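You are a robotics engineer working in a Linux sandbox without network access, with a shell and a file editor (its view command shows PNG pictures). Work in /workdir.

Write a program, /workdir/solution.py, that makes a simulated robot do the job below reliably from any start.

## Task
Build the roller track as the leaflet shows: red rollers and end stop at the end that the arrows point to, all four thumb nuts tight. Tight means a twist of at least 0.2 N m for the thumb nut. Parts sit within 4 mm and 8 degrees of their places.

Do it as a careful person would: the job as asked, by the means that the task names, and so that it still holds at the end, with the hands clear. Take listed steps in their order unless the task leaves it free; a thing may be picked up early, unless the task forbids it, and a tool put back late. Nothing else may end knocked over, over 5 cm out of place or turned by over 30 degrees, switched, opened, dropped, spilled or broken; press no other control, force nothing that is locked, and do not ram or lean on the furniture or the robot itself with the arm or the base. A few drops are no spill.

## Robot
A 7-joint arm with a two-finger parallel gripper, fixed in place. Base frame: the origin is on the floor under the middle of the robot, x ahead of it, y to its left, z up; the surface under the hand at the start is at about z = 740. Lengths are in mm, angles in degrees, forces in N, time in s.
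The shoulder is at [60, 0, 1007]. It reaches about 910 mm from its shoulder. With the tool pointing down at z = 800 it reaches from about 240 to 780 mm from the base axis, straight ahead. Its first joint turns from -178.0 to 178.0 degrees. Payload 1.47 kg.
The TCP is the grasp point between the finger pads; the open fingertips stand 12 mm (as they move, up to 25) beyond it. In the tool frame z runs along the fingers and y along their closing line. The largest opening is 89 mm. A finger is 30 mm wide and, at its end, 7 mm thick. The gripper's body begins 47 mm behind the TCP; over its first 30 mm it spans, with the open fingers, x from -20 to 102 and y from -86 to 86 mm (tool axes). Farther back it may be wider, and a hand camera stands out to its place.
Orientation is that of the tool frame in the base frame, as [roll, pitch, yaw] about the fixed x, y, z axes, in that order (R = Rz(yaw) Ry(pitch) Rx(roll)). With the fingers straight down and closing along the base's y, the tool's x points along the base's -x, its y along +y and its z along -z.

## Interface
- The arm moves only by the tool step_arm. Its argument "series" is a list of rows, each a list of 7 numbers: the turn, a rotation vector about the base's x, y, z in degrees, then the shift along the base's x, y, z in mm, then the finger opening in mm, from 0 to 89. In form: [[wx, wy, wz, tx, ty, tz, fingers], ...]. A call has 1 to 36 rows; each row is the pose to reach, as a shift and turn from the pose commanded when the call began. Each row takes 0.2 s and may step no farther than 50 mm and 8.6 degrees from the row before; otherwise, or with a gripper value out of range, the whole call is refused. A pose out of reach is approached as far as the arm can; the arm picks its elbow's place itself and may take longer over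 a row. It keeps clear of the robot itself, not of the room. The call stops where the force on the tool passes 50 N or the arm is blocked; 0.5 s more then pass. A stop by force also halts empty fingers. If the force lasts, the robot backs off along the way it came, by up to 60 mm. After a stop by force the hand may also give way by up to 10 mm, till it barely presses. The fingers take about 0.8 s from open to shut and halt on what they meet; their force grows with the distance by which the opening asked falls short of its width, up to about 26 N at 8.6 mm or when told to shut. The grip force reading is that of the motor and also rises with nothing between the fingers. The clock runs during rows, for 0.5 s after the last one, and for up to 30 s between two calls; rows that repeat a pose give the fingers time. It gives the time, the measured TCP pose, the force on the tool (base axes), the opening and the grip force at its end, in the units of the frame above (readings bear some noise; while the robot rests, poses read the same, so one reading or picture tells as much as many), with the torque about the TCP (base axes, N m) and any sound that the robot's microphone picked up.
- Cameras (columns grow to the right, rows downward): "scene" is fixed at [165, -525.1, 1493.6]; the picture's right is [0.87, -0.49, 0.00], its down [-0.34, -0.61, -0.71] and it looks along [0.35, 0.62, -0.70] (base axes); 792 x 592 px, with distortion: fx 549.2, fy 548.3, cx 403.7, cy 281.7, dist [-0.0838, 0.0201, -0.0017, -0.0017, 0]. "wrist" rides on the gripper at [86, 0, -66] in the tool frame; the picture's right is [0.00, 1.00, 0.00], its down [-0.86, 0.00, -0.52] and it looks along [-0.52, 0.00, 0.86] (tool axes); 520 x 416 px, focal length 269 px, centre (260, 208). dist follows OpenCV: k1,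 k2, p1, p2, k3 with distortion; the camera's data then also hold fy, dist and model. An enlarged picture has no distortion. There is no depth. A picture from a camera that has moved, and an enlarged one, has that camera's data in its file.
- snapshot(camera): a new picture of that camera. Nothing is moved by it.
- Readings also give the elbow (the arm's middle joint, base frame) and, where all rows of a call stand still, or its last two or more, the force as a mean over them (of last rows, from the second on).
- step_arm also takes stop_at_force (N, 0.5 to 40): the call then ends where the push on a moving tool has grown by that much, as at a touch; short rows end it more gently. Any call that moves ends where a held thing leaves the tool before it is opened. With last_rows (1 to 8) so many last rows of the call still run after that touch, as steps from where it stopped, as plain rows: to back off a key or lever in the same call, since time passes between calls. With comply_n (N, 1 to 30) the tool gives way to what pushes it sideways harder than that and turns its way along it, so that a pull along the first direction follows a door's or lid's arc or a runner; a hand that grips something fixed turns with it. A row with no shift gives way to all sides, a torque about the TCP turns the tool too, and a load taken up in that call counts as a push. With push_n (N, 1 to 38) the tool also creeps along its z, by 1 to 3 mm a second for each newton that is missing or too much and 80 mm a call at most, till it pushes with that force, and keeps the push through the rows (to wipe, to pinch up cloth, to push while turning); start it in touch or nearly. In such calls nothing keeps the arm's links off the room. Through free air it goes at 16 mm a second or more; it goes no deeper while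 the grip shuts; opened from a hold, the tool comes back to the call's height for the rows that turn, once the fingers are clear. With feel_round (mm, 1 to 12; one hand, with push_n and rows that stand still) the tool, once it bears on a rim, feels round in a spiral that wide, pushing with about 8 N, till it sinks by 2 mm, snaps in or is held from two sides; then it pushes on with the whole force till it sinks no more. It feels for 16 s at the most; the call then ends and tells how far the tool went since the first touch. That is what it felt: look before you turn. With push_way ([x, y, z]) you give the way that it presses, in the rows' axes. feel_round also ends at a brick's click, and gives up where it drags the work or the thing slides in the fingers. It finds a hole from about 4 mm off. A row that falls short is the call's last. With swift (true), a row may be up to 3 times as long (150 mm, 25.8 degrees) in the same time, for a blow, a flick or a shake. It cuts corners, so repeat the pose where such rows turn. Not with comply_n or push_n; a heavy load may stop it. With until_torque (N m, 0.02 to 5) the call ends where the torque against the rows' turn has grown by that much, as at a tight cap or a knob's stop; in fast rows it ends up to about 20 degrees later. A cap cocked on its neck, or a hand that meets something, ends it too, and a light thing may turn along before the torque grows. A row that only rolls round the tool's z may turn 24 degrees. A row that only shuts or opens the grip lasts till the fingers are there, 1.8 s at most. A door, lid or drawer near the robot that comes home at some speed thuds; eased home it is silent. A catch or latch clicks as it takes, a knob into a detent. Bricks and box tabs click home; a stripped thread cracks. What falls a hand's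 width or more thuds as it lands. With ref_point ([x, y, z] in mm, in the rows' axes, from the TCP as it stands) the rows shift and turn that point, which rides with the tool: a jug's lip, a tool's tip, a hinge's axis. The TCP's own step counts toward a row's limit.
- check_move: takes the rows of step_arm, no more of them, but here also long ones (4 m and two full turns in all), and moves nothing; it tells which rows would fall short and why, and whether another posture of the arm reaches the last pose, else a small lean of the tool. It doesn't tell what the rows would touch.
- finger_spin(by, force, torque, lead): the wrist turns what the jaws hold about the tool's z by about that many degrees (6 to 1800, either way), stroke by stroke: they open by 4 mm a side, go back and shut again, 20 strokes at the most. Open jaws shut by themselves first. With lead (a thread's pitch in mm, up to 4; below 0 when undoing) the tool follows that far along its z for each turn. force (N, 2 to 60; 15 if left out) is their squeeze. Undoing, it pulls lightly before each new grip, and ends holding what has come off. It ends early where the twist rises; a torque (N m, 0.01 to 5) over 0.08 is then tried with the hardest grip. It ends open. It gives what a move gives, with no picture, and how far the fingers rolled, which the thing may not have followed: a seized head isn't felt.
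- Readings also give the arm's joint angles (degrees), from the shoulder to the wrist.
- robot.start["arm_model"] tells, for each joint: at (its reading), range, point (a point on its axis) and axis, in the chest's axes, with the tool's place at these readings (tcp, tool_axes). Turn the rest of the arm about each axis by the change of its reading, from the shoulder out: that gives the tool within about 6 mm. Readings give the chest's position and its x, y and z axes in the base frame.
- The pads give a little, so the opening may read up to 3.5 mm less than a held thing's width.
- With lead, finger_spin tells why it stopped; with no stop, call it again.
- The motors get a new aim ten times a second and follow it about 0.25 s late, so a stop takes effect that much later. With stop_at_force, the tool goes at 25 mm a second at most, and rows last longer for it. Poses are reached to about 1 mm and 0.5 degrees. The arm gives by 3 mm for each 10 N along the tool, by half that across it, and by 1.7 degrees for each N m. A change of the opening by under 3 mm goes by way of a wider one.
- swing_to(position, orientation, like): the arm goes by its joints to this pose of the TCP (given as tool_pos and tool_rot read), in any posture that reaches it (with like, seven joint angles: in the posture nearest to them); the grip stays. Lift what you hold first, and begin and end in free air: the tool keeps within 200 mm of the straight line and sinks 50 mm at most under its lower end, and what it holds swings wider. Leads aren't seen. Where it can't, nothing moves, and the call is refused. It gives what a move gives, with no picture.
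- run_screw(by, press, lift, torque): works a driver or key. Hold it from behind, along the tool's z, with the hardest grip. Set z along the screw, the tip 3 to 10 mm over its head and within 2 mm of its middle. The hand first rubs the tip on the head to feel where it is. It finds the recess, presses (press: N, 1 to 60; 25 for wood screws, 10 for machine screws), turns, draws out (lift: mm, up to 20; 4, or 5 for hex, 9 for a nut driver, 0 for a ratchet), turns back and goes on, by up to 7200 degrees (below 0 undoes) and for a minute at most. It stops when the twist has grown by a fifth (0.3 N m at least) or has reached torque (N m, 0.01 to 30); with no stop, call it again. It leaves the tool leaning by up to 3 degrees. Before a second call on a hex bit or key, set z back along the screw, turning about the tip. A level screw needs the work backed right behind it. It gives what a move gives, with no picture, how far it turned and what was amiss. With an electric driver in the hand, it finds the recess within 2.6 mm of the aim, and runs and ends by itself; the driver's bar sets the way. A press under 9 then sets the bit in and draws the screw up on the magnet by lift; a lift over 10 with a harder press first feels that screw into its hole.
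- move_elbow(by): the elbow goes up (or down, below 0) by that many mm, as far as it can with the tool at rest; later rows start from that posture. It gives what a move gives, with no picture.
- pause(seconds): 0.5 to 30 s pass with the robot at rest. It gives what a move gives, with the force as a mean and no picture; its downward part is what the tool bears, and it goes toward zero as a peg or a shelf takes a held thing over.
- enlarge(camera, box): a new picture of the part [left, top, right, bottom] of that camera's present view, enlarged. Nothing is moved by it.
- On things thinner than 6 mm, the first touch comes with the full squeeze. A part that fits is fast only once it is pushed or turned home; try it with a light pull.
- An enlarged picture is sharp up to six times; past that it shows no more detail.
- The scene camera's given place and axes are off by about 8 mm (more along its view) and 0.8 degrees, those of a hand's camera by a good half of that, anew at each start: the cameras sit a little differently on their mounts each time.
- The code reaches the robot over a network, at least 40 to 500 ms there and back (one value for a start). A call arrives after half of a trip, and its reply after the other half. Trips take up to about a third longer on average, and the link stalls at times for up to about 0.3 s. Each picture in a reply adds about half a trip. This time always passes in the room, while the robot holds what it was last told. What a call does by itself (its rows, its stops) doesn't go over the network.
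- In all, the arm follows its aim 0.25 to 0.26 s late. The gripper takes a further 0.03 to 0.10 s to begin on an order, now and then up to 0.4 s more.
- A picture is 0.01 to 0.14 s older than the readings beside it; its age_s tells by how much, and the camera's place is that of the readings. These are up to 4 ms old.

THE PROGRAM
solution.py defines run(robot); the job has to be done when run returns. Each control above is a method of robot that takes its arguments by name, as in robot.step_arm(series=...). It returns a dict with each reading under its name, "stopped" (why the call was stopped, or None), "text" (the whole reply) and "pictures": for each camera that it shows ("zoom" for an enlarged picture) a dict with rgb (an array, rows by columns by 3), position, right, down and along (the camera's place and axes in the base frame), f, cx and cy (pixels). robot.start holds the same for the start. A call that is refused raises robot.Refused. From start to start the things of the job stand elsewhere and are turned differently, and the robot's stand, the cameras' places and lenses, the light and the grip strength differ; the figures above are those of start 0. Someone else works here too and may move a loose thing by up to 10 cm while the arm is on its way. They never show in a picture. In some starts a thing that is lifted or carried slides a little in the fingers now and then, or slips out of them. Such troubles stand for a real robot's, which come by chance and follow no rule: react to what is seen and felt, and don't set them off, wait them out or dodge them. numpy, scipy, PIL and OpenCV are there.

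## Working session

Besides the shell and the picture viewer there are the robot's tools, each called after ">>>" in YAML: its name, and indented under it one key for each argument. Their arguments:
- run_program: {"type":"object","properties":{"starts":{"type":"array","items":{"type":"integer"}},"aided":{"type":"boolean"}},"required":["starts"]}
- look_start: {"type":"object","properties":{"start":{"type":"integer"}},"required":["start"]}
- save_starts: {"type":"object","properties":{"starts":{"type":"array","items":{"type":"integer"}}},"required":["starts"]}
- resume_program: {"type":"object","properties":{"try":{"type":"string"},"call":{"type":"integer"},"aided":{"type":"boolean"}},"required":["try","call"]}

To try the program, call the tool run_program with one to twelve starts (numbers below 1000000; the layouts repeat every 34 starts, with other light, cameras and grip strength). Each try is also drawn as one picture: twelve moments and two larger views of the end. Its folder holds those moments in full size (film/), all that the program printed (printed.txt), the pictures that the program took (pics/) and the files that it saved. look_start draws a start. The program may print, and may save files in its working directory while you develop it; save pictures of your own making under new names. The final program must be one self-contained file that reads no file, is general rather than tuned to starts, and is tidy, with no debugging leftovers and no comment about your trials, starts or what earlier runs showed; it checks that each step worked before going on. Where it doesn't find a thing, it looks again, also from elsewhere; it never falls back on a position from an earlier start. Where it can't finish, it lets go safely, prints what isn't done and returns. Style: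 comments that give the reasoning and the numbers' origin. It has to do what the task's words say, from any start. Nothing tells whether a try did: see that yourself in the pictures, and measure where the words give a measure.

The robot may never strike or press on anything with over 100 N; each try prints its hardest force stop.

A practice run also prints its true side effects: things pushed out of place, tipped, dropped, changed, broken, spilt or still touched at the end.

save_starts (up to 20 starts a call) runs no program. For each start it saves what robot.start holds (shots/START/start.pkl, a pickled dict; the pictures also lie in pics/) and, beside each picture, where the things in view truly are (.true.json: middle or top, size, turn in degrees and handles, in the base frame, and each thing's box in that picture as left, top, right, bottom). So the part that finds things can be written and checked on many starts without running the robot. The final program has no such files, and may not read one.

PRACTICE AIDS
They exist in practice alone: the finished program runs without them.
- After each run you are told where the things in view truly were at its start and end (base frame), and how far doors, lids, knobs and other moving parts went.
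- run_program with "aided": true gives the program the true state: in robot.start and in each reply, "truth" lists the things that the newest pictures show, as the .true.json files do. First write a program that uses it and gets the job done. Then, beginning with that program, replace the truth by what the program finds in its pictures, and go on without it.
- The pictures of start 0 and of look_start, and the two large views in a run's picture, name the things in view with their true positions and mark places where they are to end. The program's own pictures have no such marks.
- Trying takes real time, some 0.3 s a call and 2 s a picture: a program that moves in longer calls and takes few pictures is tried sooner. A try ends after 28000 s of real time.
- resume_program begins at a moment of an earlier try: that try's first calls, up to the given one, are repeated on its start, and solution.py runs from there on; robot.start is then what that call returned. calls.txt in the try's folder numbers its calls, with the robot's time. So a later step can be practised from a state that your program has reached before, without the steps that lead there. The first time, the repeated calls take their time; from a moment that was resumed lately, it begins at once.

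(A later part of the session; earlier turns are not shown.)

```bash
cd /workdir; cat src/p4_arm.py src/p5_bench.py
```

```text
class Trouble(Exception):
    """A step went wrong in a way that a fresh look and another go may mend."""


class Arm:
    def __init__(self, robot):
        self.robot, self.reading = robot, robot.start
        self.kinematics = Kinematics(robot.start)
        self.opening = 89
        # Rows count from the commanded pose. The arm lands about 0.5 mm beside it, anew with each
        # move, so goals are measured from the aim: making up for the last miss would add a second.
        self.aim = self.pose

    @property
    def pose(self):
        pose = frame(self.reading["tool_pos"])
        pose[:3, :3] = Rotation.from_euler("xyz", self.reading["tool_rot"], degrees=True).as_matrix()
        return pose

    @property
    def width(self):
        return self.reading["grip_width"]

    def rows(self, rows, openings=None, **options):
        """Runs rows of (turn, shift); tells whether they ran to their end."""
        openings = openings or [self.opening] * len(rows)
        self.reading = self.robot.step_arm(series=np.c_[rows, openings].astype(float).tolist(), **options)
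        self.opening = openings[-1]
        goal = frame(turn=rows[-1][:3]) @ self.aim
        goal[:3, 3] = self.aim[:3, 3] + rows[-1][3:]
        return self.arrived(goal)

    def arrived(self, goal):
        done = not self.reading["stopped"] and "out of reach" not in self.reading["text"]
        self.aim = goal if done else self.pose
        return done

    def move(self, goal, step=40.0, **options):
        """A straight move, in rows of at most this many mm."""
        turn, shift = turn_of(goal @ inv(self.aim)), goal[:3, 3] - self.aim[:3, 3]
        count = int(np.clip(np.ceil(max(np.linalg.norm(shift) / step, np.linalg.norm(turn) / 8)), 1, 36))
        return self.rows([np.r_[turn, shift] * (i + 1) / count for i in range(count)], **options)

    def roll(self, by, step=23.5, **options):
        """Turns the tool about its own axis, clockwise as seen from above."""
        count = int(np.ceil(abs(by) / step))
        return self.rows([np.r_[self.aim[:3, 2] * by * (i + 1) / count, 0, 0, 0] for i in range(count)], **options)

    def feel_in(self):
        """Feels round for a hole and pushes down into it."""
        self.rows([np.zeros(6)] * 4, push_n=12, feel_round=3, push_way=[0, 0, -1])

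    def regrip(self, by, sink, opening):
        """Opens, rolls the tool back and shuts again, all in one call."""
        count = int(np.ceil(abs(by) / 23.5))
        shares = [0, *np.arange(1, count + 1) / max(count, 1), 1]
        return self.rows([np.r_[self.aim[:3, 2] * by, 0, 0, -sink] * share for share in shares], [opening] * (count + 1) + [0])

    def twist(self, pose):
        """How far the wrist is rolled, clockwise, from the middle of its range."""
        x, y = pose[:2, 3] - self.kinematics.shoulder[:2]
        return (np.degrees(np.arctan2(y, x)) - yaw_of(pose) + 180) % 360 - 180

    def swing(self, start, joints, goal):
        """Goes from one posture to another with the joints turning evenly."""
        angles = Rotation.from_matrix(goal[:3, :3]).as_euler("xyz", degrees=True)
        try:
            self.reading = self.robot.swing_to(position=goal[:3, 3].tolist(), orientation=angles.tolist(), like=joints.tolist())
        except self.robot.Refused:
            # The robot plans no swing to some leaning poses; the same way can be gone in straight bits.
            return all(self.move(pose) for pose in self.kinematics.way(start, joints, 15)[1:-1] + [goal])
        return self.arrived(goal)

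    def fingers(self, opening):
        if opening != self.opening:
            self.opening = opening
            self.rows([np.zeros(6)])

    def within_reach(self, pose, most=200):
        """The pose, drawn toward the shoulder as far as the arm needs, and its joint angles."""
        for pull in range(0, most + 1, 10):
            joints = self.kinematics.posture(self.drawn_in(pose, pull))
            if joints is not None:
                return self.drawn_in(pose, pull), joints
        return None, None

    def drawn_in(self, pose, by):
        way = self.kinematics.shoulder[:2] - pose[:2, 3]
        return flat(*way * by / np.linalg.norm(way), 0) @ pose
TABLE = 740.0
COUNTS = {RAIL: 2, BAR: 2, BRAKE: 2, PLAIN: 6, STOP: 1, BRIDGE: 1, SENSOR: 1, NUT: 4}
# A part can't leave its seat once one of these is mounted.
HELD_BY = {RAIL: {PLAIN, BRAKE}, PLAIN: {BAR}, BRAKE: {BAR}, BAR: {NUT}, NUT: {NUT}}
RACK_HEIGHT = 19.0
VANTAGES = ((520, 0), (640, 0), (480, 70))  # x and yaw of a row of pictures from above
STAND = 260.0  # the robot's own stand lies within this of its axis
CELLS = grid(np.arange(250, 850, 5), np.arange(-600, 700, 5), [TABLE]).reshape(120, 260, 3)


def convincing(shape, edges, colour):
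    """Round, shiny rollers show few of their edges but all of their colour."""
    return edges > 0.24 and colour > 0.8 if shape in ROLLERS else edges > 0.48 and colour > 0.4


def evened(shape, pose):
    """The same pose of a turned part, spun about its axis so that its x is level and its z highest."""
    axes = pose[:3, :3].copy()
    if shape in ROLLERS:
        axes[:, 1] = np.cross((0, 0, 1), axes[:, 0])
        axes[:, 2] = np.cross(axes[:, 0], axes[:, 1])
    elif shape in ROUND and np.abs(axes[:2, 2]).max() > 1e-3:
        axes[:, 0] = np.cross((0, 0, 1), axes[:, 2])
        axes[:, 1] = np.cross(axes[:, 2], axes[:, 0])
    pose = pose.copy()
    pose[:3, :3] = axes / np.linalg.norm(axes, axis=0)
    return pose


class Part:
    def __init__(self, shape, pose, seat=None):
        self.shape, self.pose, self.seat = shape, pose, seat


class Bench:
    """What is known of the table: the track so far, the loose parts, and what stands around them."""

    def __init__(self, robot):
        self.robot, self.arm, self.eyes = robot, Arm(robot), Eyes()
        self.base = None
        self.fixtures, self.loose = [], []
        self.mounted = []  # poses in the base's frame
        self.held = None  # pose in the tool's frame
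        self.bare = np.zeros(CELLS.shape[:2], bool)  # cells in which the table top has been seen

    def track(self):
        return [(BASE, np.eye(4))] + [(part.shape, part.pose) for part in self.mounted]

    def placed(self, base):
        return [(shape, base @ place) for shape, place in self.track()]

    def things(self, but=None):
        track = [] if self.base is None else self.placed(self.base)
        return track + [(part.shape, part.pose) for part in self.loose if part is not but]

    def missing(self, shape):
        return COUNTS[shape] - sum(part.shape is shape for part in self.loose + self.mounted)

    def room(self, tool, opening, held=None, but=None, enough=15.0, table=True):
        """Least distance of the hand, and of what it holds, from the table and all on it."""
        bodies = [(hand(opening), tool)] + ([(held.shape, tool @ held.pose)] if held else [])
        least = min([enough] + [apply(pose, shape.hull)[:, 2].min() - TABLE for shape, pose in bodies if table])
        for body, thing in itertools.product(bodies, self.things(but) + self.fixtures):
            least = clearance(*body, *thing, least)
        return least

    def look(self, at=None, zoom=2.0):
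        """A picture of the hand camera; with a point given, an enlarged one about that point."""
        view = View(self.robot.snapshot(camera="wrist")["pictures"]["wrist"], self.arm.width, self.eyes)
        if at is None:
            return [view]
        half = view.size / zoom / 2
        centre = np.clip(view.project(at), half, view.size - half)
        picture = self.robot.enlarge(camera="wrist", box=np.r_[centre - half, centre + half].tolist())["pictures"]["zoom"]
        return [view, View(picture, self.arm.width, self.eyes)]

    def lowest(self, tool):
        points = apply(tool, hand(self.arm.opening).hull)
        if self.held:
            points = np.vstack([points, apply(tool @ self.held.pose, self.held.shape.hull)])
        return points[:, 2].min()

    def above(self, tool, level):
        """The pose raised until all that the arm carries is so high over the table, and within reach."""
        return self.arm.within_reach(raised(tool, max(0, TABLE + level - self.lowest(tool))))

    def swing_room(self, a, b):
        return min(self.room(pose, self.arm.opening, self.held) for pose in self.arm.kinematics.way(a, b, 4))

    def travel(self, goal):
        """Brings the hand over the goal by the lowest clear way."""
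        arm, here = self.arm, self.arm.aim
        # A swing turns the joints evenly. Where a long part would sweep the leaflet, it goes by way
        # of a pose nearer the robot.
        for level, detour in itertools.product((80, 100, 125, 150, 200, 280), (0, 70, 140)):
            stops = [self.above(here, level), self.above(goal, level)]
            if self.lowest(here) > TABLE + level - 3:
                stops[0] = here, np.array(arm.reading["joint angles"])
            if any(pose is None for pose, _ in stops):
                continue
            if detour:
                middle = arm.kinematics.forward((stops[0][1] + stops[1][1]) / 2)[0]
                stops.insert(1, self.above(arm.drawn_in(middle, detour), level))
            if stops[1][0] is not None and all(self.swing_room(a[1], b[1]) >= 12 for a, b in zip(stops, stops[1:])):
                break
        else:
            raise Trouble("no clear way")
        log("travel", level, detour, stops[-1][0][:3, 3], yaw_of(stops[-1][0]))  #dbg
        self.rise(stops[0][0])
        for (_, start), (pose, joints) in zip(stops, stops[1:]):
            if not arm.swing(start, joints, pose):
                raise Trouble("stopped on the way")

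    def rise(self, goal):
        if gap(goal, self.arm.pose)[0] > 3 and not self.arm.move(goal, 25):
            raise Trouble("stopped on the way up")

    def view_from(self, point, yaw, distance, slant):
        """Takes the camera to look at a point, if the arm can get it there."""
        pose, _ = self.arm.within_reach(aimed(point, yaw, distance, slant), 120)
        if pose is None or self.room(pose, self.arm.opening, enough=30) < 30:
            return False
        self.travel(pose)
        return True

    def overview(self, x, yaw):
        self.arm.fingers(89)
        sides = (330, 0, -330) if self.arm.pose[1, 3] > 0 else (-330, 0, 330)
        views = [self.look()[0] for y in sides if self.view_from((x, y, TABLE), yaw, 490, 0)]
        if self.eyes.table_colour is None:
            self.eyes.learn_table_colour(views, TABLE)
        for view in views:
            self.bare |= view.sample(view.coloured("table"), view.project(CELLS), cv2.INTER_NEAREST) > 0
        return views

    def over_table(self, points, margin=10):
        """Which points lie over the table top, whose outline is that of the bare cells seen."""
        patches, _ = ndimage.label(ndimage.binary_opening(self.bare, iterations=2))
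        top = np.isin(patches, patches[self.bare & (np.linalg.norm(CELLS - self.base[:3, 3], axis=2) < 250)]) & (patches > 0)
        sides = ConvexHull(CELLS[top][:, :2]).equations
        inside = np.ones(len(points), bool)
        for *normal, offset in sides:
            inside &= points[:, :2] @ normal + offset < margin
        return inside

    def settle(self, views, shape, pose, others=(), slack=1.0):
        """Fits a part that lies near this pose, at this height and the same way up."""
        long = shape.high[0] > 100
        turn = 0 if shape in ROUND else 2.5 if long else 6
        spans = np.array([(40 if shape is RAIL else 15) if long else 9, 7 + 6 * (shape.high[1] > 50), 0, 0, 0, turn])
        level = flat(*pose[:3, 3], yaw_of(pose))
        group = [(shape, inv(level) @ pose)]
        level = search(views, group, level, spans * slack, others, step=2)
        return refine(views, group, level, (5, 5, 0.5, 0, 0, turn), others) @ group[0][1]

    def find_track(self, views):
        """Finds the base in pictures from above; what is known already stands unless they tell otherwise."""
        known = [] if self.base is None else [self.base]
        fits = []
        for pose in known + blobs(views, BASE, flat(0, 0, TABLE), (560, 0), 500, 3):
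            if known and gap(pose, self.base)[1] > 90:
                pose = pose @ flat(0, 0, 0, 180)
            pose = search(views, self.track(), pose, (15, 13, 0, 0, 0, 3), step=2)
            pose = refine(views, self.track(), pose, (5, 5, 0.5, 0, 0, 2.5))
            if np.linalg.norm(pose[:2, 3]) > STAND and judge(views, BASE, pose, self.placed(pose)[1:])[1] > 0.6:
                fits.append((edge_score(views, self.track(), pose), pose))
        log("track", [(round(score, 2), pose[:2, 3].round().tolist()) for score, pose in fits])  #dbg
        if fits:
            pose = max(fits, key=lambda fit: fit[0])[1]
            if not known or gap(pose, self.base)[0] > 3 or gap(pose, self.base)[1] > 1:
                self.base = pose
        return bool(fits)

    def first_look(self):
        """Finds the leaflet and the base, sets the camera right by the base, and finds the parts."""
        views = []
        for vantage in VANTAGES:
            views += self.overview(*vantage)
            for pose in blobs(views, LEAFLET, flat(0, 0, TABLE), (700, 0), 420, 1):
                pose = self.settle(views, LEAFLET, pose)
                self.fixtures = [(LEAFLET, pose), (SPOOLS, pose)]
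            if self.find_track(views) and self.fixtures:
                break
        if self.base is None:
            raise Trouble("the base is not to be seen")
        middle, close = self.base[:3, 3] + (0, 0, 20), []
        for yaw, distance, slant in ((-90, 330, 5), (-110, 220, 35), (0, 260, -5), (110, 220, 35), (90, 330, 5)):
            if self.view_from(middle, yaw, distance, slant):
                close += self.look(middle)
        if len(close) < 4:
            raise Trouble("the base can't be looked at from near by")
        for _ in range(2):
            self.base = along_arrows(close, self.eyes.calibrate(close, self.base))
        self.eyes.calibrated = True
        log("base", self.base[:3, 3], yaw_of(self.base), judge(close, BASE, self.base), len(close), self.eyes.mount_error[:3, 3], turn_of(self.eyes.mount_error))  #dbg
        self.take_stock(views)

    def take_stock(self, views):
        """Finds the parts as they are laid out; where two claim one spot, the better fit has it."""
        found, track = [], self.things()
        for shape, count in COUNTS.items():
            for pose in blobs(views, shape, flat(0, 0, TABLE + RACK_HEIGHT * (shape in ROLLERS)), self.base[:2, 3], 620, count + 5):
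                pose = self.settle(views, shape, pose, track)
                edges, colour, _ = judge(views, shape, pose, track)
                log("  cand", shape.name, pose[:3, 3], edges, colour, error(shape, pose))  #dbg
                # The kit lies round its base; like things farther off belong to other work.
                far = (np.linalg.norm(pose[:2, 3] - self.base[:2, 3]) / 800) ** 2
                if convincing(shape, edges, colour) and np.linalg.norm(pose[:2, 3]) > STAND:
                    found.append((edges + 0.3 * colour - far, Part(shape, pose)))
        for _, part in sorted(found, key=lambda entry: -entry[0]):
            if self.missing(part.shape) and all(clearance(part.shape, part.pose, *thing, 1) > -3 for thing in self.things()):
                self.loose.append(part)
        log("stock", [(part.shape.name, error(part.shape, part.pose)[:2].round().tolist()) for part in self.loose])  #dbg

    def confirm(self, views, part):
        """Whether these pictures leave a loose part where it was thought to be."""
        others = self.things(part)
        pose = self.settle(views, part.shape, part.pose, others, 0.3)
        edges, colour, seen = judge(views, part.shape, pose, others)
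        log("  confirm", part.shape.name, edges, colour, seen, gap(pose, part.pose))  #dbg
        return seen < 0.5 or convincing(part.shape, edges, colour) and gap(pose, part.pose)[0] < 5

    def leads(self, views, shape, near):
        """Spots with a fair patch of the part's colour that no known thing accounts for; nearest first."""
        spots, things = [], self.things() + [(ARROWS, self.base)]
        size = np.sort(shape.high - shape.low)
        for view in views:
            patches = cv2.morphologyEx(np.uint8(view.unexplained(shape.colour, things) > 0), cv2.MORPH_OPEN, np.ones((3, 3)))
            _, _, stats, middles = cv2.connectedComponentsWithStats(patches)
            scale = view.f / (view.camera[2, 3] - TABLE)
            for area, middle in zip(stats[1:, 4] / scale ** 2 / (size[1] * size[2]), middles[1:]):
                spot = view.on_level(middle, TABLE + 25)
                if 0.12 < area < 4 and all(fixture.distance(apply(inv(pose), [spot]))[0] > 0 for fixture, pose in self.fixtures):
                    spots.append((*spot, np.linalg.norm(spot[:2] - near[:2]) + 150 * abs(np.log(area))))
        spots = np.array(sorted(spots, key=lambda spot: spot[3])).reshape(-1, 4)[:, :3]
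        return spots[self.over_table(spots)]

    def examine(self, shape, spot):
        """Looks at a spot from all round; returns the pose of the part there, if there is one."""
        distance, zoom = (210, 2.2) if shape in ROUND else (340, 1.3) if shape in (RAIL, BAR) else (270, 1.8)
        views = []
        for ways in (((0, 5), (-90, 5)), ((-120, 35), (-90, 35), (-60, 35)), ((0, 35), (0, 20)), ((120, 35), (90, 35), (60, 35))):
            if any(self.view_from(spot, yaw, distance, slant) for yaw, slant in ways):
                views.append(self.look(spot, zoom)[1])
        if len(views) < 2:
            return None
        others = self.things()
        save_state(self, (shape, spot, len(views)))  #dbg
        lump = cloud(views, shape, spot, TABLE, others + [(ARROWS, self.base)], self.over_table)
        if len(lump) < 20:
            log("examine", shape.name, spot, "nothing")  #dbg
            return None
        pose = evened(shape, fit_anyhow(views, shape, lump, others))
        edges, colour, _ = judge(views, shape, pose, others)
        log("examine", shape.name, spot, len(views), len(lump), edges, colour, pose[:3, 3], tilt_of(pose), error(shape, pose))  #dbg
        keep(views, [(shape, pose)], 4)  #dbg
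        if not convincing(shape, edges, colour):
            return None
        # So small a part shows its tilt only to a few degrees; one that is nearly upright is upright.
        return flat(*pose[:3, 3]) if shape in ROUND and tilt_of(pose) < 5 else pose

    def seek(self, views, shape, near, tried):
        """Adds the missing parts of a kind to the loose ones; spots already tried are passed over."""
        for _ in range(self.missing(shape) + 3):
            fresh = [spot for spot in self.leads(views, shape, near) if all(np.linalg.norm(spot - old) > 30 for old in tried)]
            log("leads", shape.name, [spot[:2].round().tolist() for spot in fresh[:6]])  #dbg
            if not fresh:
                return
            tried.append(fresh[0])
            pose = self.examine(shape, fresh[0])
            if pose is not None:
                self.loose.append(Part(shape, pose))
            if not self.missing(shape):
                return

    def survey(self, near, wanted):
        """Checks all that is known against new pictures and seeks what is missing, the wanted kinds hardest."""
        tried = {shape: [] for shape in COUNTS}
        for turn, vantage in enumerate(VANTAGES):
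            views = self.overview(*vantage)
            if not turn:
                self.find_track(views)
                self.loose = [part for part in self.loose if self.confirm(views, part)]
            for shape in filter(self.missing, wanted if turn else COUNTS):
                self.seek(views, shape, near, tried[shape])
            if not any(map(self.missing, wanted)):
                return

    def fit_track(self, views, others=()):
        """The base's pose in these pictures; the camera's own place is only known to 0.3 mm."""
        return refine(views, self.track(), self.base, (1, 1, 0.5, 0, 0, 0.4), others, reaches=(2, 1.5, 1, 0.7))

    def inspect(self):
        """Looks the track over from near by; parts that have left their seats count as missing."""
        views = []
        for x, yaw in ((-70, -90), (70, -90), (0, 60)):
            spot = apply(self.base, (x, 0, BAR_TOP))
            if self.view_from(spot, yaw, 270, 10):
                views += self.look(spot, 1.5)[1:]
        if len(views) < 2:
            raise Trouble("the track can't be looked at")
        loose = [(part.shape, part.pose) for part in self.loose]
        self.base = refine(views, self.track(), self.base, (2, 2, 0.3, 0, 0, 1), loose, reaches=(3, 2, 1.5, 1))
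        kinds = {part.shape for part in self.mounted}
        for part in [part for part in self.mounted if not kinds & HELD_BY.get(part.shape, set())]:
            self.mounted.remove(part)
            if self.sits(views, part.shape, part.seat):
                self.mounted.append(part)
        keep(views, self.things(), 4)  #dbg

    def sits(self, views, shape, seat):
        """The part as mounted if these pictures show it at its seat, else None."""
        freedom = (2, 2, 1, 0, 0.5, 1 * (shape not in ROUND))
        pose = refine(views, shape, self.base @ seat, freedom, self.things())
        edges, colour, _ = judge(views, shape, pose, self.things())
        log("seated", shape.name, edges, colour, (inv(self.base @ seat) @ pose)[:3, 3], turn_of(inv(self.base @ seat) @ pose), "err", error(shape, pose))  #dbg
        # The task allows 4 mm; a picture is good to about 1.
        return Part(shape, inv(self.base) @ pose, seat) if edges > 0.4 and gap(self.base @ seat, pose)[0] < 3 else None
```

```bash
cd /workdir; cat src/p6_right.py
```

```text
# Where a part can be pinched when it lies any way up: a box in its frame, and the axis across it.
PINCHES = {
    RAIL: [((-12, -9, 0), (12, 9, 30), 1), ((-12, -9, 0), (12, 9, 30), 2), ((-12, -9, 18), (12, 9, 30), 0)],
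    BAR: [((-30, -9, 0), (30, 9, 16), 1), ((-30, -9, 0), (30, 9, 16), 2)],
    STOP: [((-28, -12, 3), (28, 12, 17), 1), ((-28, -10, 0), (28, 10, 20), 2)],
    BRIDGE: [((-30, -14, 40), (30, 14, 50), 1), ((-30, -14, 40), (30, 14, 50), 2), ((38, -14, 0), (56, 14, 40), 0)],
    NUT: [((-13, -1, 6), (13, 1, 16), 0)],
    SENSOR: [((-12, -1, 10), (12, 1, 30), 0)],
    PLAIN: [((-25, -11, -1), (25, 11, 1), 1)],
    BRAKE: [((-25, -11, -1), (25, 11, 1), 1)],
}
# Height of the centre of mass, from the parts' volumes.
BALANCE = {RAIL: 13.6, BAR: 8.2, STOP: 10, BRIDGE: 31, NUT: 9.7, SENSOR: 17.5, PLAIN: 0, BRAKE: 0}
ROLLS = np.arange(-180, 180, 3)
UPWARD = np.c_[np.zeros(len(ROLLS)), np.sin(np.radians(ROLLS)), np.cos(np.radians(ROLLS))]


def topples(shape):
    """For each roll about its x at which a part may be let go, the roll at which it comes to rest."""
    heights = -((shape.hull - (0, 0, BALANCE[shape])) @ UPWARD.T).min(0)
    index = np.arange(len(ROLLS))
    downhill = (index + np.argmin([np.roll(heights, 1), heights - 1e-6, np.roll(heights, -1)], 0) - 1) % len(index)
    for _ in ROLLS:
        index = downhill[index]
    return ROLLS[index]


@functools.lru_cache(maxsize=None)
def pinches(shape):
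    """All ways to hold a part and set it down: (cost, tool in the part's frame, width, roll at release).

    The cost is low where the part ends nearly upright, has little way to fall, and is held well.
    """
    rest = ROLLS if shape in ROLLERS else topples(shape)
    # The roll at release is taken to be uncertain by 9 degrees.
    outcome = np.max([np.abs(np.roll(rest, shift)) for shift in range(-3, 4)], 0) * (shape not in ROLLERS)
    outcome = (outcome + np.abs((ROLLS - rest + 180) % 360 - 180)) / 10
    floor = (shape.hull @ UPWARD.T).min(0)
    ways = []
    for (low, high, axis), side, angle in itertools.product(PINCHES[shape], (-1, 1), range(0, 360, 10)):
        middle, width = np.add(low, high) / 2, high[axis] - low[axis]
        face = grid(*[[middle[i]] if i == axis else np.arange(low[i], high[i] + 1) for i in range(3)])
        across, other = side * np.eye(3)[axis], np.eye(3)[axis - 1]
        jaws = frame(middle)
        jaws[:3, :3] = np.c_[np.cross(across, other), across, other]
        jaws = jaws @ frame(turn=(0, angle, 0))
        sideways, _, deep = apply(inv(jaws), face).T
        corners = np.vstack([grid(*zip(*block)) for block in hand(width + 4).blocks])
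        for bite, offset in itertools.product((5, 7, 10, 14), range(-20, 21, 4)):
            tip = deep.min() + bite
            pressed = (np.abs(sideways - offset) < 14.5) & (deep <= tip)
            if pressed.sum() < 12:
                continue
            depth, spread = tip - deep[pressed].min(), np.sqrt(face[pressed].var(0).sum())
            grasp = jaws @ frame((offset, 0, tip - fingertip(width)))
            lean = np.degrees(np.arccos((-UPWARD @ grasp[:3, 2]).clip(-1, 1)))
            clear = (apply(grasp, corners) @ UPWARD.T).min(0) - floor
            costs = np.where((clear > 0) & (lean < 66), outcome + lean / 25 - clear.clip(max=3) / 3, np.inf)
            if depth >= 4 and np.isfinite(costs.min()):
                lever = np.linalg.norm(face[pressed].mean(0) - (0, 0, BALANCE[shape]))
                ways.append((costs.min() - min(depth, 9) / 3 - min(spread, 5) / 2 + lever / 20, grasp, width, ROLLS[costs.argmin()]))
    return ways


class Righting(Bench):
    """Takes a part that lies awkwardly and sets it down in the open, nearer to upright."""

    def plan_pinch(self, part, least):
        shape, options = part.shape, []
        spins = [frame(turn=np.multiply((1, 0, 0) if shape in ROLLERS else (0, 0, 1), angle))
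                 for angle in (range(0, 360, 15) if shape in ROLLERS + ROUND else (0, 180))]
        for spin in spins:
            pose = part.pose @ spin
            for cost, grasp, width, roll in pinches(shape):
                down = -pose[2, :3] @ grasp[:3, 2]
                if down > 0.5:
                    options.append((cost + np.degrees(np.arccos(min(down, 1))) / 25, spin, grasp, width, roll))
        for cost, spin, grasp, width, roll in sorted(options, key=lambda option: option[0]):
            tool = part.pose @ spin @ grasp
            if apply(tool, hand(width + 4).hull)[:, 2].min() < TABLE + 1:
                continue
            for opening in (width + 10, width + 6, width + 3):
                if (clearance(hand(opening), grasp, shape, np.eye(4), 2) > 1
                        and min(self.room(tool @ frame((0, 0, -back)), opening, but=part, enough=3) for back in (0, 15, 30)) > least):
                    break
            else:
                continue
            if all(self.arm.kinematics.posture(pose, 36) is not None for pose in (tool, raised(tool @ frame((0, 0, -30)), 30))):
                log("pinch", cost, width, opening, "roll", roll, "->", topples(shape)[ROLLS == roll], "lean", 180 - tilt_of(tool), grasp[:3, 3])  #dbg
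                yield spin, grasp, width, opening, roll

    def open_spot(self, part, grasp, width, roll):
        """The tool's pose to set a part down on free table, rolled so far about its x."""
        shape = part.shape
        lying = frame(turn=(roll, 0, 0))
        lying = raised(lying, -apply(lying, shape.hull)[:, 2].min())
        # What is neither bare table nor a known thing is taken to be as high as the roller rack.
        points = apply(lying @ grasp, hand(width + 4).hull)
        footprint = np.vstack([points[points[:, 2] < 45], apply(lying, shape.hull)])[::3]
        known = np.min([thing.distance(apply(inv(pose), CELLS.reshape(-1, 3))) for thing, pose in self.things()], 0) < 15
        safe = ndimage.binary_erosion(ndimage.binary_closing(self.bare | known.reshape(self.bare.shape)), iterations=3)
        spots = CELLS[::3, ::3][(safe & self.bare)[::3, ::3]]
        # Parts are easiest to take at about 480 mm from the robot's axis.
        order = np.abs(np.linalg.norm(spots[:, :2], axis=1) - 480) + 0.4 * np.linalg.norm(spots - self.base[:3, 3], axis=1)
        others = [thing for thing in self.things(part) + self.fixtures]
        for margin in (35, 18):
            for spot, yaw in itertools.product(spots[order.argsort()], range(0, 360, 15)):
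                place = flat(*spot, yaw)
                cells = ((apply(place, footprint) - CELLS[0, 0])[:, :2] / 5).round().astype(int)
                if (cells < 0).any() or (cells >= safe.shape).any() or not safe[tuple(cells.T)].all():
                    continue
                tool = place @ lying @ grasp
                if (all(clearance(shape, place @ lying, *thing, margin) >= margin for thing in others)
                        and self.room(tool, width + 4, but=part, enough=8, table=False) >= 8
                        and all(self.arm.kinematics.posture(raised(tool, up), 45) is not None for up in (0, 90))):
                    return tool
        return None
```

```bash
cd /workdir; cat src/p7_job.py
```

```text
# For each part: the width between the pads, how high over its origin the fingertips go, and how far
# over its seat it first meets its stud, peg or notch.
WIDTH = {RAIL: 18, BAR: 18, PLAIN: 22, BRAKE: 22, NUT: 26, STOP: 24, BRIDGE: 28, SENSOR: 24}
TIP = {RAIL: 9, BAR: 4.5, PLAIN: -4.5, BRAKE: -4.5, NUT: 4, STOP: 3.5, BRIDGE: 36, SENSOR: 14}
ENTRY = {RAIL: 55, BAR: 25, PLAIN: 12, BRAKE: 12, NUT: 9, STOP: 11, BRIDGE: 11, SENSOR: 10}
STROKE, THREAD_PITCH = 140, 1.25
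PLAY = 0.6  # of a stud in its hole, to each side
STEPS = ((RAIL,), ROLLERS, (BAR,), (NUT,), (BRIDGE,), (SENSOR,), (STOP,))


def grasps(shape):
    """Tool poses in the part's frame with their costs: upright and in the middle is best."""
    offsets = (0, -12, 12, -25, 25) if shape in (RAIL, BAR) else (0,) if shape in ROUND else (0, -10, 10)
    yaws = range(0, 360, 15) if shape in ROUND else (0, 180)
    rolls = (0, *range(-40, 0, 5), *range(5, 41, 5)) if shape in ROLLERS else (0,)
    pitches = (0,) if shape is NUT else (0, -4, 4, -8, 8, -14, 14, -20, 20)
    for offset, yaw, roll, pitch in itertools.product(offsets, yaws, rolls, pitches):
        tip = TIP[shape] + 12 * abs(np.sin(np.radians(pitch))) * (shape not in ROLLERS) + abs(roll) / 30
        lean = flat(offset, 0, 0, yaw) @ frame(turn=(roll, 0, 0)) @ frame((0, 0, tip), (0, pitch, 0))
        yield abs(offset) / 4 + abs(roll) / 3 + abs(pitch), lean @ DOWN @ frame((0, 0, -fingertip(WIDTH[shape])))


def in_hand(shape, pose):
    """A part's pose in the tool's frame, with the turn that a round part doesn't show taken out."""
    axes = pose[:3, :3].copy()
    if shape in ROLLERS:
        axes[:, 1] = np.cross((0, 0, -1), axes[:, 0])
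        axes[:, 2] = np.cross(axes[:, 0], axes[:, 1])
    elif shape in ROUND:
        axes[:, 1] = np.cross(axes[:, 2], (1, 0, 0))
        axes[:, 0] = np.cross(axes[:, 1], axes[:, 2])
    pose = pose.copy()
    pose[1, 3] = 0
    pose[:3, :3] = axes / np.linalg.norm(axes, axis=0)
    return pose


class Job(Righting):
    def seatings(self, held, seat):
        """The seat, turned in each way that the part fits it and the hand can bring it; roomiest first."""
        ways = []
        for yaw in range(0, 360, 15) if held.shape in ROUND else (0, 180):
            turned = seat @ flat(0, 0, 0, yaw)
            tool = self.base @ turned @ inv(held.pose)
            if all(self.arm.kinematics.posture(raised(tool, up), 34) is not None for up in (0, ENTRY[held.shape] + 6)):
                room = self.room(tool, WIDTH[held.shape] + 5, enough=3)
                # A nut starts with the wrist wound back, so that one stroke takes it onto the thread.
                wanted = -STROKE if held.shape is NUT else self.arm.twist(self.arm.aim)
                if room > 0.5:
                    ways.append((abs(self.arm.twist(tool) - wanted) / 200 - room, turned))
        return [turned for _, turned in sorted(ways, key=lambda way: way[0])]

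    def plan_grasp(self, part, seat):
        """The cheapest grasp that is in reach and clear of the neighbours, here and at the seat."""
        shape, best = part.shape, None
        turn = lambda grasp: abs(self.arm.twist(part.pose @ grasp) - self.arm.twist(self.arm.aim)) / 200
        for cost, grasp in sorted(((cost + turn(grasp), grasp) for cost, grasp in grasps(shape)), key=lambda g: g[0]):
            if best and cost >= best[0]:
                break
            tool = part.pose @ grasp
            if any(self.arm.kinematics.posture(raised(tool, up), 36) is None for up in (0, 30)):
                continue
            # The gap left between the fingers and the part counts as room, too.
            room, opening = max((min(spare / 2, self.room(tool, WIDTH[shape] + spare, but=part, enough=6) + 0.5), WIDTH[shape] + spare)
                                for spare in (12, 8, 5))
            cost += 4 * (4 - min(room, 4))
            if room > 1 and (not best or cost < best[0]) and self.seatings(Part(shape, in_hand(shape, inv(grasp))), seat):
                best = cost, grasp, opening
        log("grasp", *((best[0], best[2], best[1][:3, 3], turn_of(best[1] @ DOWN)) if best else ("none",)))  #dbg
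        return best and best[1:]

    def check(self, part, slack):
        """Measures a loose part anew from where the hand is."""
        views, others = self.look(), self.things(part)
        pose = self.settle(views, part.shape, part.pose, others, slack)
        edges, colour, seen = judge(views, part.shape, pose, others)
        log("check", part.shape.name, edges, colour, seen, "moved", (inv(part.pose) @ pose)[:3, 3], turn_of(inv(part.pose) @ pose), "err", error(part.shape, pose))  #dbg
        keep(views, [(part.shape, pose)])  #dbg
        if not convincing(part.shape, edges, colour) or gap(pose, part.pose)[0] > 7:
            self.loose.remove(part)
            raise Trouble(f"the {part.shape.name} is not where it was")
        part.pose = pose

    def grip(self, part, grasp, opening, width, back):
        """Comes in along the tool, with a last look from so many mm short, and shuts the fingers."""
        arm = self.arm
        arm.opening = opening
        if not arm.move(part.pose @ grasp @ frame((0, 0, -back)), 20, stop_at_force=6):
            raise Trouble(f"stopped over the {part.shape.name}")
        self.check(part, 0.3)
        self.loose.remove(part)
        if not arm.move(part.pose @ grasp, 5, stop_at_force=6):
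            raise Trouble("the fingers met something")
        arm.fingers(0)
        self.held, self.width, self.origin = Part(part.shape, inv(arm.pose) @ part.pose), width, arm.aim
        if not self.holding():
            self.held = None
            raise Trouble(f"missed the {part.shape.name}")

    def holding(self):
        # The pads give, so the opening reads up to 3.5 mm under the width.
        return -4.5 < self.arm.width - self.width < 2

    def lift(self):
        if not self.arm.move(raised(self.arm.aim, 16), 8):
            raise Trouble("stopped on the way up")

    def pick(self, part, seat):
        """Takes hold of an upright part so that it can be seated; tells whether there is such a grasp."""
        shape, plan = part.shape, self.plan_grasp(part, seat)
        if plan:
            self.travel(part.pose @ plan[0])
            self.check(part, 1.0)
            plan = self.plan_grasp(part, seat)
        if plan:
            self.grip(part, *plan, WIDTH[shape], shape.high[2] - TIP[shape] + 6)
            self.held.pose = in_hand(shape, self.held.pose)
        return bool(plan)

    def lay_out(self, part, least):
        """Sets an awkward part down in the open, nearer to upright; tells whether there is a way to."""
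        for spin, grasp, width, opening, roll in itertools.islice(self.plan_pinch(part, least), 4):
            goal = self.open_spot(part, grasp, width, roll)
            if goal is not None:
                break
        else:
            return False
        part.pose = part.pose @ spin
        self.travel(part.pose @ grasp @ frame((0, 0, -30)))
        self.grip(part, grasp, opening, width, 30)
        self.lift()
        self.travel(goal)
        self.set_down(goal)
        pose = self.examine(part.shape, (goal @ inv(grasp))[:3, 3])
        if pose is None:
            raise Trouble(f"the {part.shape.name} is not where it was set down")
        self.loose.append(Part(part.shape, pose))
        return True

    def set_down(self, tool):
        """Lowers the held part till it bears, lets go, and draws back along the fingers."""
        arm = self.arm
        if arm.move(raised(tool, 8), 15, stop_at_force=4):
            arm.move(raised(tool, -4), 1, stop_at_force=3)
        log("set down", arm.pose[2, 3] - tool[2, 3], arm.width)  #dbg
        self.held = None
        arm.fingers(self.width + 4)
        arm.move(arm.aim @ frame((0, 0, -30)), 6)
        self.stand_clear()

    def stand_clear(self):
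        arm = self.arm
        arm.move(raised(arm.aim, max(0, TABLE + 110 - self.lowest(arm.aim))), 15)
        arm.fingers(89)

    def measure(self, slack):
        """Measures the held part and the track in one picture, so that the camera's errors cancel."""
        views, held = self.look(), self.held
        tool, shape = views[0].tool, held.shape
        pose = tool @ held.pose
        if not self.holding():
            raise Trouble(f"the {shape.name} has slipped out")
        # One picture can't tell a small part's shift along the line of sight. It can only have slid
        # downward, while a long one may also have swung about the pads.
        long = shape not in ROUND
        freedom = (1.5, 0.5, 1, 0.3 * (shape not in ROLLERS), 2, 0.7) if long else (0.4, 0.5, 0.3, 0, 0, 0)
        starts = [pose] + [search(views, shape, pose, (x * long, 0, z, 0, pitch * long, 0), step=1)
                           for x, z, pitch in ((4, 3, 2), (12, 10, 8))[:1 + slack]]
        fits = [refine(views, shape, start, freedom, reaches=(1.5, 1, 0.7, 0.5)) for start in starts]
        scores = [edge_score(views, shape, fit) - 0.05 * (i > 0) for i, fit in enumerate(fits)]
        pose = fits[int(np.argmax(scores))]
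        base = self.fit_track(views, [(shape, pose)])
        track = edge_score(views, self.track(), base, [(shape, pose)])
        log("measure", judge(views, shape, pose), "slid", (inv(tool @ held.pose) @ pose)[:3, 3], turn_of(inv(tool @ held.pose) @ pose), "base", track, (inv(self.base) @ base)[:3, 3], turn_of(inv(self.base) @ base)[2], "err", error(shape, pose))  #dbg
        keep(views, [(shape, pose)] + [(s, base @ p) for s, p in self.track()])  #dbg
        if track < 0.4:
            raise Trouble("the track is not where it was")
        held.pose = inv(tool) @ pose
        return base

    def offer(self, seat, aside):
        """Brings the held part just over its seat; returns the tool's pose for it seated."""
        arm, held = self.arm, self.held
        seat = next(iter(self.seatings(held, seat)), None)
        if seat is None:
            raise Trouble(f"the {held.shape.name} can't be seated as it is held")
        self.travel(self.base @ seat @ inv(held.pose))
        for slack in (1, 0, 0, 0):
            base = self.measure(slack)
            self.base = flat(*base[:2, 3], self.base[2, 3], yaw_of(base))
            seated = base @ seat @ frame((aside, 0, 0)) @ inv(held.pose)
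            hover = raised(seated, ENTRY[held.shape] + 4)
            distance, angle = gap(arm.aim, hover)
            if not arm.move(hover, 10, stop_at_force=5):
                raise Trouble("met something over the seat")
            if distance < 1.5 and angle < 0.6:
                break
        return seat, seated

    def lower(self, seated, entry):
        """Lowers the part till it bears; tells how far over its seat it stopped."""
        depths = np.r_[2:11:2, np.arange(15, entry, 5), np.arange(max(12, entry), entry + 9, 2)]
        self.arm.rows([(0, 0, 0, 0, 0, -depth) for depth in depths], stop_at_force=5)
        short = self.arm.pose[2, 3] - seated[2, 3]
        log("lower", short, self.arm.reading["force"], self.arm.reading["moment"], (inv(seated) @ self.arm.pose)[:3, 3])  #dbg
        return short

    def sweep(self):
        """The range of the wrist's roll, about its present one, in which the hand clears everything."""
        arm, ends = self.arm, []
        now = arm.twist(arm.aim)
        for way in (-1, 1):
            end = now
            while way * end < STROKE - 5 and self.room(arm.aim @ flat(0, 0, 0, end + 10 * way - now), 34, enough=5) >= 5:
                end += 10 * way
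            ends.append(end)
        return ends

    def start_thread(self):
        """Turns the nut onto its stud under a light push, and tries it with a light pull."""
        arm = self.arm
        axis = flat(*(arm.aim @ self.held.pose)[:3, 3])
        by = np.clip(self.sweep()[1] - arm.twist(arm.aim), 0, 170)
        arm.move(raised(arm.aim, -0.8))
        arm.move(axis @ flat(0, 0, -THREAD_PITCH * by / 360, -by) @ inv(axis) @ arm.aim, until_torque=0.2)
        level = arm.pose[2, 3]
        caught = not arm.move(raised(arm.aim, 8), 0.7, stop_at_force=4)
        log("thread", by, caught, arm.pose[2, 3] - level)  #dbg
        return caught

    def tighten(self, seat):
        arm = self.arm
        stud = (self.base @ seat)[:2, 3]
        first, last = self.sweep()
        level = arm.aim[2, 3]
        bottom = self.base[2, 3] + BAR_TOP + TIP[NUT] + fingertip(WIDTH[NUT])

        def regrip(centred):
            if not centred:
                arm.fingers(34)
                arm.move(flat(*stud, max(level, bottom), yaw_of(arm.aim)) @ DOWN)
            arm.regrip(first - arm.twist(arm.aim), arm.aim[2, 3] - max(level, bottom), 34)
            if abs(arm.width - WIDTH[NUT]) > 3:
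                raise Trouble("the nut is gone")

        turned = 0
        while turned < 3300:
            regrip(turned > 0)
            free = arm.roll(last - first, until_torque=0.15)
            turned += arm.twist(arm.aim) - first
            level -= THREAD_PITCH * (arm.twist(arm.aim) - first) / 360
            if not free:
                break
        log("run down", turned, first, last, level - bottom)  #dbg
        for wanted in (0.27, 0.27, 0.24, 0.24, 0.22, 0.22):
            regrip(False)
            arm.roll(min(90, last - first - 40), 5)
            log("held twist", arm.reading["moment"])  #dbg
            arm.regrip(0, 0, 34)
            felt = not arm.roll(45, 1.5, until_torque=float(np.clip(wanted - arm.reading["moment"][2], 0.1, 0.5)))
            log("twist", wanted, felt, arm.reading["moment"], arm.reading["grasp_force"])  #dbg
            if felt:
                return
        raise Trouble("the nut is not tight")

    def insert(self, seat):
        """Seats the held part, or starts it on its thread; returns the seat as the part is turned in it."""
        arm, shape = self.arm, self.held.shape
        # Two pegs leave a window of about 1 mm along the part, so later goes aim a little to each side.
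        for aside in (0, 0, 0.8, -0.8, 0, 0):
            turned, seated = self.offer(seat, aside)
            short = self.lower(seated, ENTRY[shape])
            if shape is SENSOR and short > 2.5 and self.holding():
                arm.feel_in()
                short = arm.pose[2, 3] - seated[2, 3]
                log("felt", short, (inv(seated) @ arm.pose)[:3, 3])  #dbg
            home = self.holding() and (self.start_thread() if shape is NUT else short < 2.5)
            if not self.holding():
                raise Trouble(f"the {shape.name} has slipped out")
            if home:
                return turned
            if shape is not NUT:
                arm.move(raised(arm.aim, ENTRY[shape] + 5 - short), 8)
        raise Trouble(f"the {shape.name} does not go in")

    def studs_in_reach(self, shift, stretch):
        studs = apply(self.base, grid((-STUD_X, STUD_X), (-STUD_Y, STUD_Y), [BAR_TOP + 45])) + shift
        return all(self.arm.kinematics.posture(frame(stud) @ DOWN, stretch) is not None for stud in studs)

    def haul(self):
        """Draws the base nearer by the held rail, till each stud is under the upright hand."""
        arm = self.arm
        toward = arm.kinematics.shoulder[:2] - self.base[:2, 3]
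        bearing = np.degrees(np.arctan2(toward[1], toward[0]))
        options = []
        # Nothing may end more than 50 mm from its place.
        for by, off in itertools.product(range(4, 41, 4), (0, -20, 20, -40, 40)):
            way = flat(0, 0, 0, bearing + off)[:3, 0]
            room = min(clearance(BASE, frame(by * way) @ self.base, part.shape, part.pose, 8) for part in self.loose)
            options.append((by - 3 * room + 100 * (not self.studs_in_reach(by * way, 42)) + abs(off) / 20, by, way))
        _, by, way = min(options, key=lambda option: option[0])
        aim, start, gone = arm.aim, arm.pose[:3, 3], 0
        # The base slides at about 20 N, under which the arm gives by 12 mm; so the way gone is measured.
        # The play in the holes and the hand's tilt take up 2 mm of it.
        for _ in range(14):
            if gone > by - 1 or not arm.move(frame(min(by - gone, 6) * way) @ arm.aim, 2, stop_at_force=30):
                break
            gone = max(0, (arm.pose[:3, 3] - start) @ way - 2)
        arm.move(frame(gone * way) @ aim, 3)
        log("haul", by, way, gone, arm.pose[:3, 3] - start, arm.reading["force"])  #dbg
        self.base = frame(gone * way) @ self.base

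    def put(self, seat, threaded):
        """Mounts the held part, lets go, and sees that it sits."""
        arm, shape = self.arm, self.held.shape
        if not threaded:
            self.lift()
            seat = self.insert(seat)
        # The bars' play on the studs would spread their pegs by up to 2.5 mm, more than the bridge and
        # the stop take. Pressed against the studs the same way, the two bars lie parallel.
        side = -np.sign(self.base[:2, 1] @ self.base[:2, 3])
        if shape is BAR:
            arm.move(frame(3.5 * side * self.base[:3, 1]) @ arm.aim, 3, stop_at_force=15)
            log("shove", arm.reading["force"])  #dbg
        hauled = shape is RAIL and not self.studs_in_reach(0, 37)
        if hauled:
            self.haul()
        self.held = None
        if shape is NUT and not DEV.get("quick"):  #dbg
            self.tighten(seat)  #dbg
        elif shape is NUT:  #dbg
            seat = raised(seat, 6)  #dbg
        #fin if shape is NUT:
        #fin     self.tighten(seat)
        arm.fingers(WIDTH[shape] + (8 if shape in ROUND else 5))
        arm.move(raised(arm.aim, 45), 15)
        views, mine = self.look(), [(shape, self.base @ seat)]
        base = search(views, self.track(), self.base, (4, 4, 0, 0, 0, 1.5), mine) if hauled else self.base
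        base = refine(views, self.track(), base, (2, 2, 0.5, 0, 0, 0.8), mine, reaches=(3, 2, 1.5, 1, 0.7))
        log("base crept", (inv(self.base) @ base)[:3, 3], yaw_of(inv(self.base) @ base), edge_score(views, self.track(), base, mine), error(BASE, base))  #dbg
        self.base = flat(*base[:2, 3], self.base[2, 3], yaw_of(base))
        part = self.sits(views, shape, seat)
        keep(views, [(shape, base @ seat)] + self.placed(base))  #dbg
        if not part:
            raise Trouble(f"the {shape.name} does not sit right")
        if shape is BAR:
            log("bar", part.pose[:3, 3], yaw_of(part.pose), side)  #dbg
            part.pose = frame((0, side * PLAY, 0)) @ seat
        self.mounted.append(part)

    def seats(self, shape):
        """The free seats for a kind of part, in the base's frame, in the order to fill them."""
        # The far side goes first, while nothing hides it; but the base is hauled by the near rail.
        sides = sorted((-STUD_Y, STUD_Y), key=lambda y: np.linalg.norm(apply(self.base, (0, y, 0))[:2]),
                       reverse=self.studs_in_reach(0, 37))
        if shape in (RAIL, BAR):
            seats = [flat(0, y, PLATE_TOP if shape is RAIL else RAIL_TOP) for y in sides]
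        elif shape in ROLLERS:
            seats = [flat((i - 3.5) * NOTCH_PITCH, 0, AXLE_HEIGHT, 90) for i in (range(6) if shape is PLAIN else (7, 6))]
        elif shape is NUT:
            seats = [flat(x, y, BAR_TOP) for y in sides for x in (-STUD_X, STUD_X)]
        elif shape is SENSOR:
            seats = [flat(*apply(part.pose, (0, 0, 40))) for part in self.mounted if part.shape is BRIDGE]
        else:
            way = 1 if shape is STOP else -1
            a, b = (apply(bar.pose, (way * np.sign(bar.pose[0, 0]) * PEG_X, 0, 0))[:2] for bar in self.mounted if bar.shape is BAR)
            seats = [flat(*(a + b) / 2, BAR_TOP, np.degrees(np.arctan2(*(a - b)[::-1])))]
        return [seat for seat in seats if all(gap(seat, part.seat)[0] > 8 for part in self.mounted)]

    def due(self):
        """The kinds of part that the leaflet's first unfinished step still needs."""
        for step in STEPS:
            shapes = [shape for shape in step if sum(part.shape is shape for part in self.mounted) < COUNTS[shape]]
            if shapes:
                return shapes
        return []

    def mount(self, shapes):
        """Mounts one part of these kinds, or brings one nearer to it."""
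        def awkward(part):
            return tilt_of(part.pose) > 3 or np.abs(apply(inv(self.base), part.pose[:3, 3])[:2] / BASE.high[:2]).max() < 1.1

        # What has fallen may lie in the way of the rest, so it goes first; then the nearest.
        parts = sorted((part for part in self.loose if part.shape in shapes),
                       key=lambda part: (not awkward(part), np.linalg.norm(part.pose[:2, 3])))
        if not parts:
            raise Trouble(f"no {shapes[0].name} is to be found")
        for part in parts:
            shape, place = part.shape, inv(self.base) @ part.pose
            log("=====", len(self.mounted), part.shape.name, DEV["n"], "tilt", tilt_of(part.pose), place[:3, 3]); save_state(self)  #dbg
            seats = self.seats(shape)
            under = [seat for seat in seats if np.linalg.norm((place - seat)[:2, 3]) < 3 and tilt_of(place) < 5]
            if under and shape not in (NUT, BAR) and abs(place[2, 3] - under[0][2, 3]) < 2 and (
                    shape is SENSOR or abs(place[:3, 0] @ under[0][:3, 0]) > 0.998):
                # It has fallen into its seat.
                self.loose.remove(part)
                self.mounted.append(Part(shape, place, under[0]))
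                return
            if tilt_of(part.pose) < (3 if shape in ROUND else 25) and self.pick(part, (under + seats)[0]):
                return self.put((under + seats)[0], shape is NUT and bool(under) and self.start_thread())
            if awkward(part) and self.lay_out(part, 1.5):
                return
        # As a last resort the fingers may brush a neighbour; they stop at a few newtons.
        if not any(self.lay_out(part, least) for least in (1.5, -1.5) for part in parts):
            raise Trouble(f"the {shapes[0].name} can't be taken as it lies")

    def let_go(self):
        """Puts a held part back where it came from, or failing that straight down, and stands clear."""
        arm = self.arm
        if self.held and self.holding():
            goal = raised(arm.aim, TABLE - self.lowest(arm.aim))
            with contextlib.suppress(Trouble):
                self.travel(self.origin)
                goal = self.origin
            self.set_down(goal)
        else:
            self.held = None
            arm.fingers(int(min(89, arm.width + 8)))
            self.stand_clear()

    def recover(self):
        near = self.origin[:3, 3] if self.held and self.holding() else self.arm.pose[:3, 3]
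        self.let_go()
        self.survey(near, self.due())
        self.inspect()

    def build(self):
        """Works through the leaflet; after any trouble it looks at everything anew."""
        goes, troubled = collections.Counter(), False
        while True:
            goes[len(self.mounted)] += 1
            try:
                if troubled:
                    self.recover()
                troubled = False
                if self.due():
                    self.mount(self.due())
                if not self.due():
                    self.inspect()
                    if not self.due():
                        return
            except (Trouble, self.robot.Refused) as trouble:
                log("TROUBLE", trouble, DEV["n"]); save_state(self)  #dbg
                goes[len(self.mounted)] += 1
                troubled, reason = True, str(trouble)
            if goes[len(self.mounted)] > 12:
                raise Trouble(reason if troubled else "a part does not come upright")


def run(robot):
    job = Job(robot)
    try:
        job.first_look()
        job.build()
        print("The roller track is built.")
    except (Trouble, robot.Refused) as trouble:
        with contextlib.suppress(Trouble, robot.Refused):
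            job.let_go()
        left = {shape.name: count - sum(part.shape is shape for part in job.mounted) for shape, count in COUNTS.items()}
        print(f"Not finished: {trouble}. Not mounted:", ", ".join(f"{count} {name}" for name, count in left.items() if count))
```

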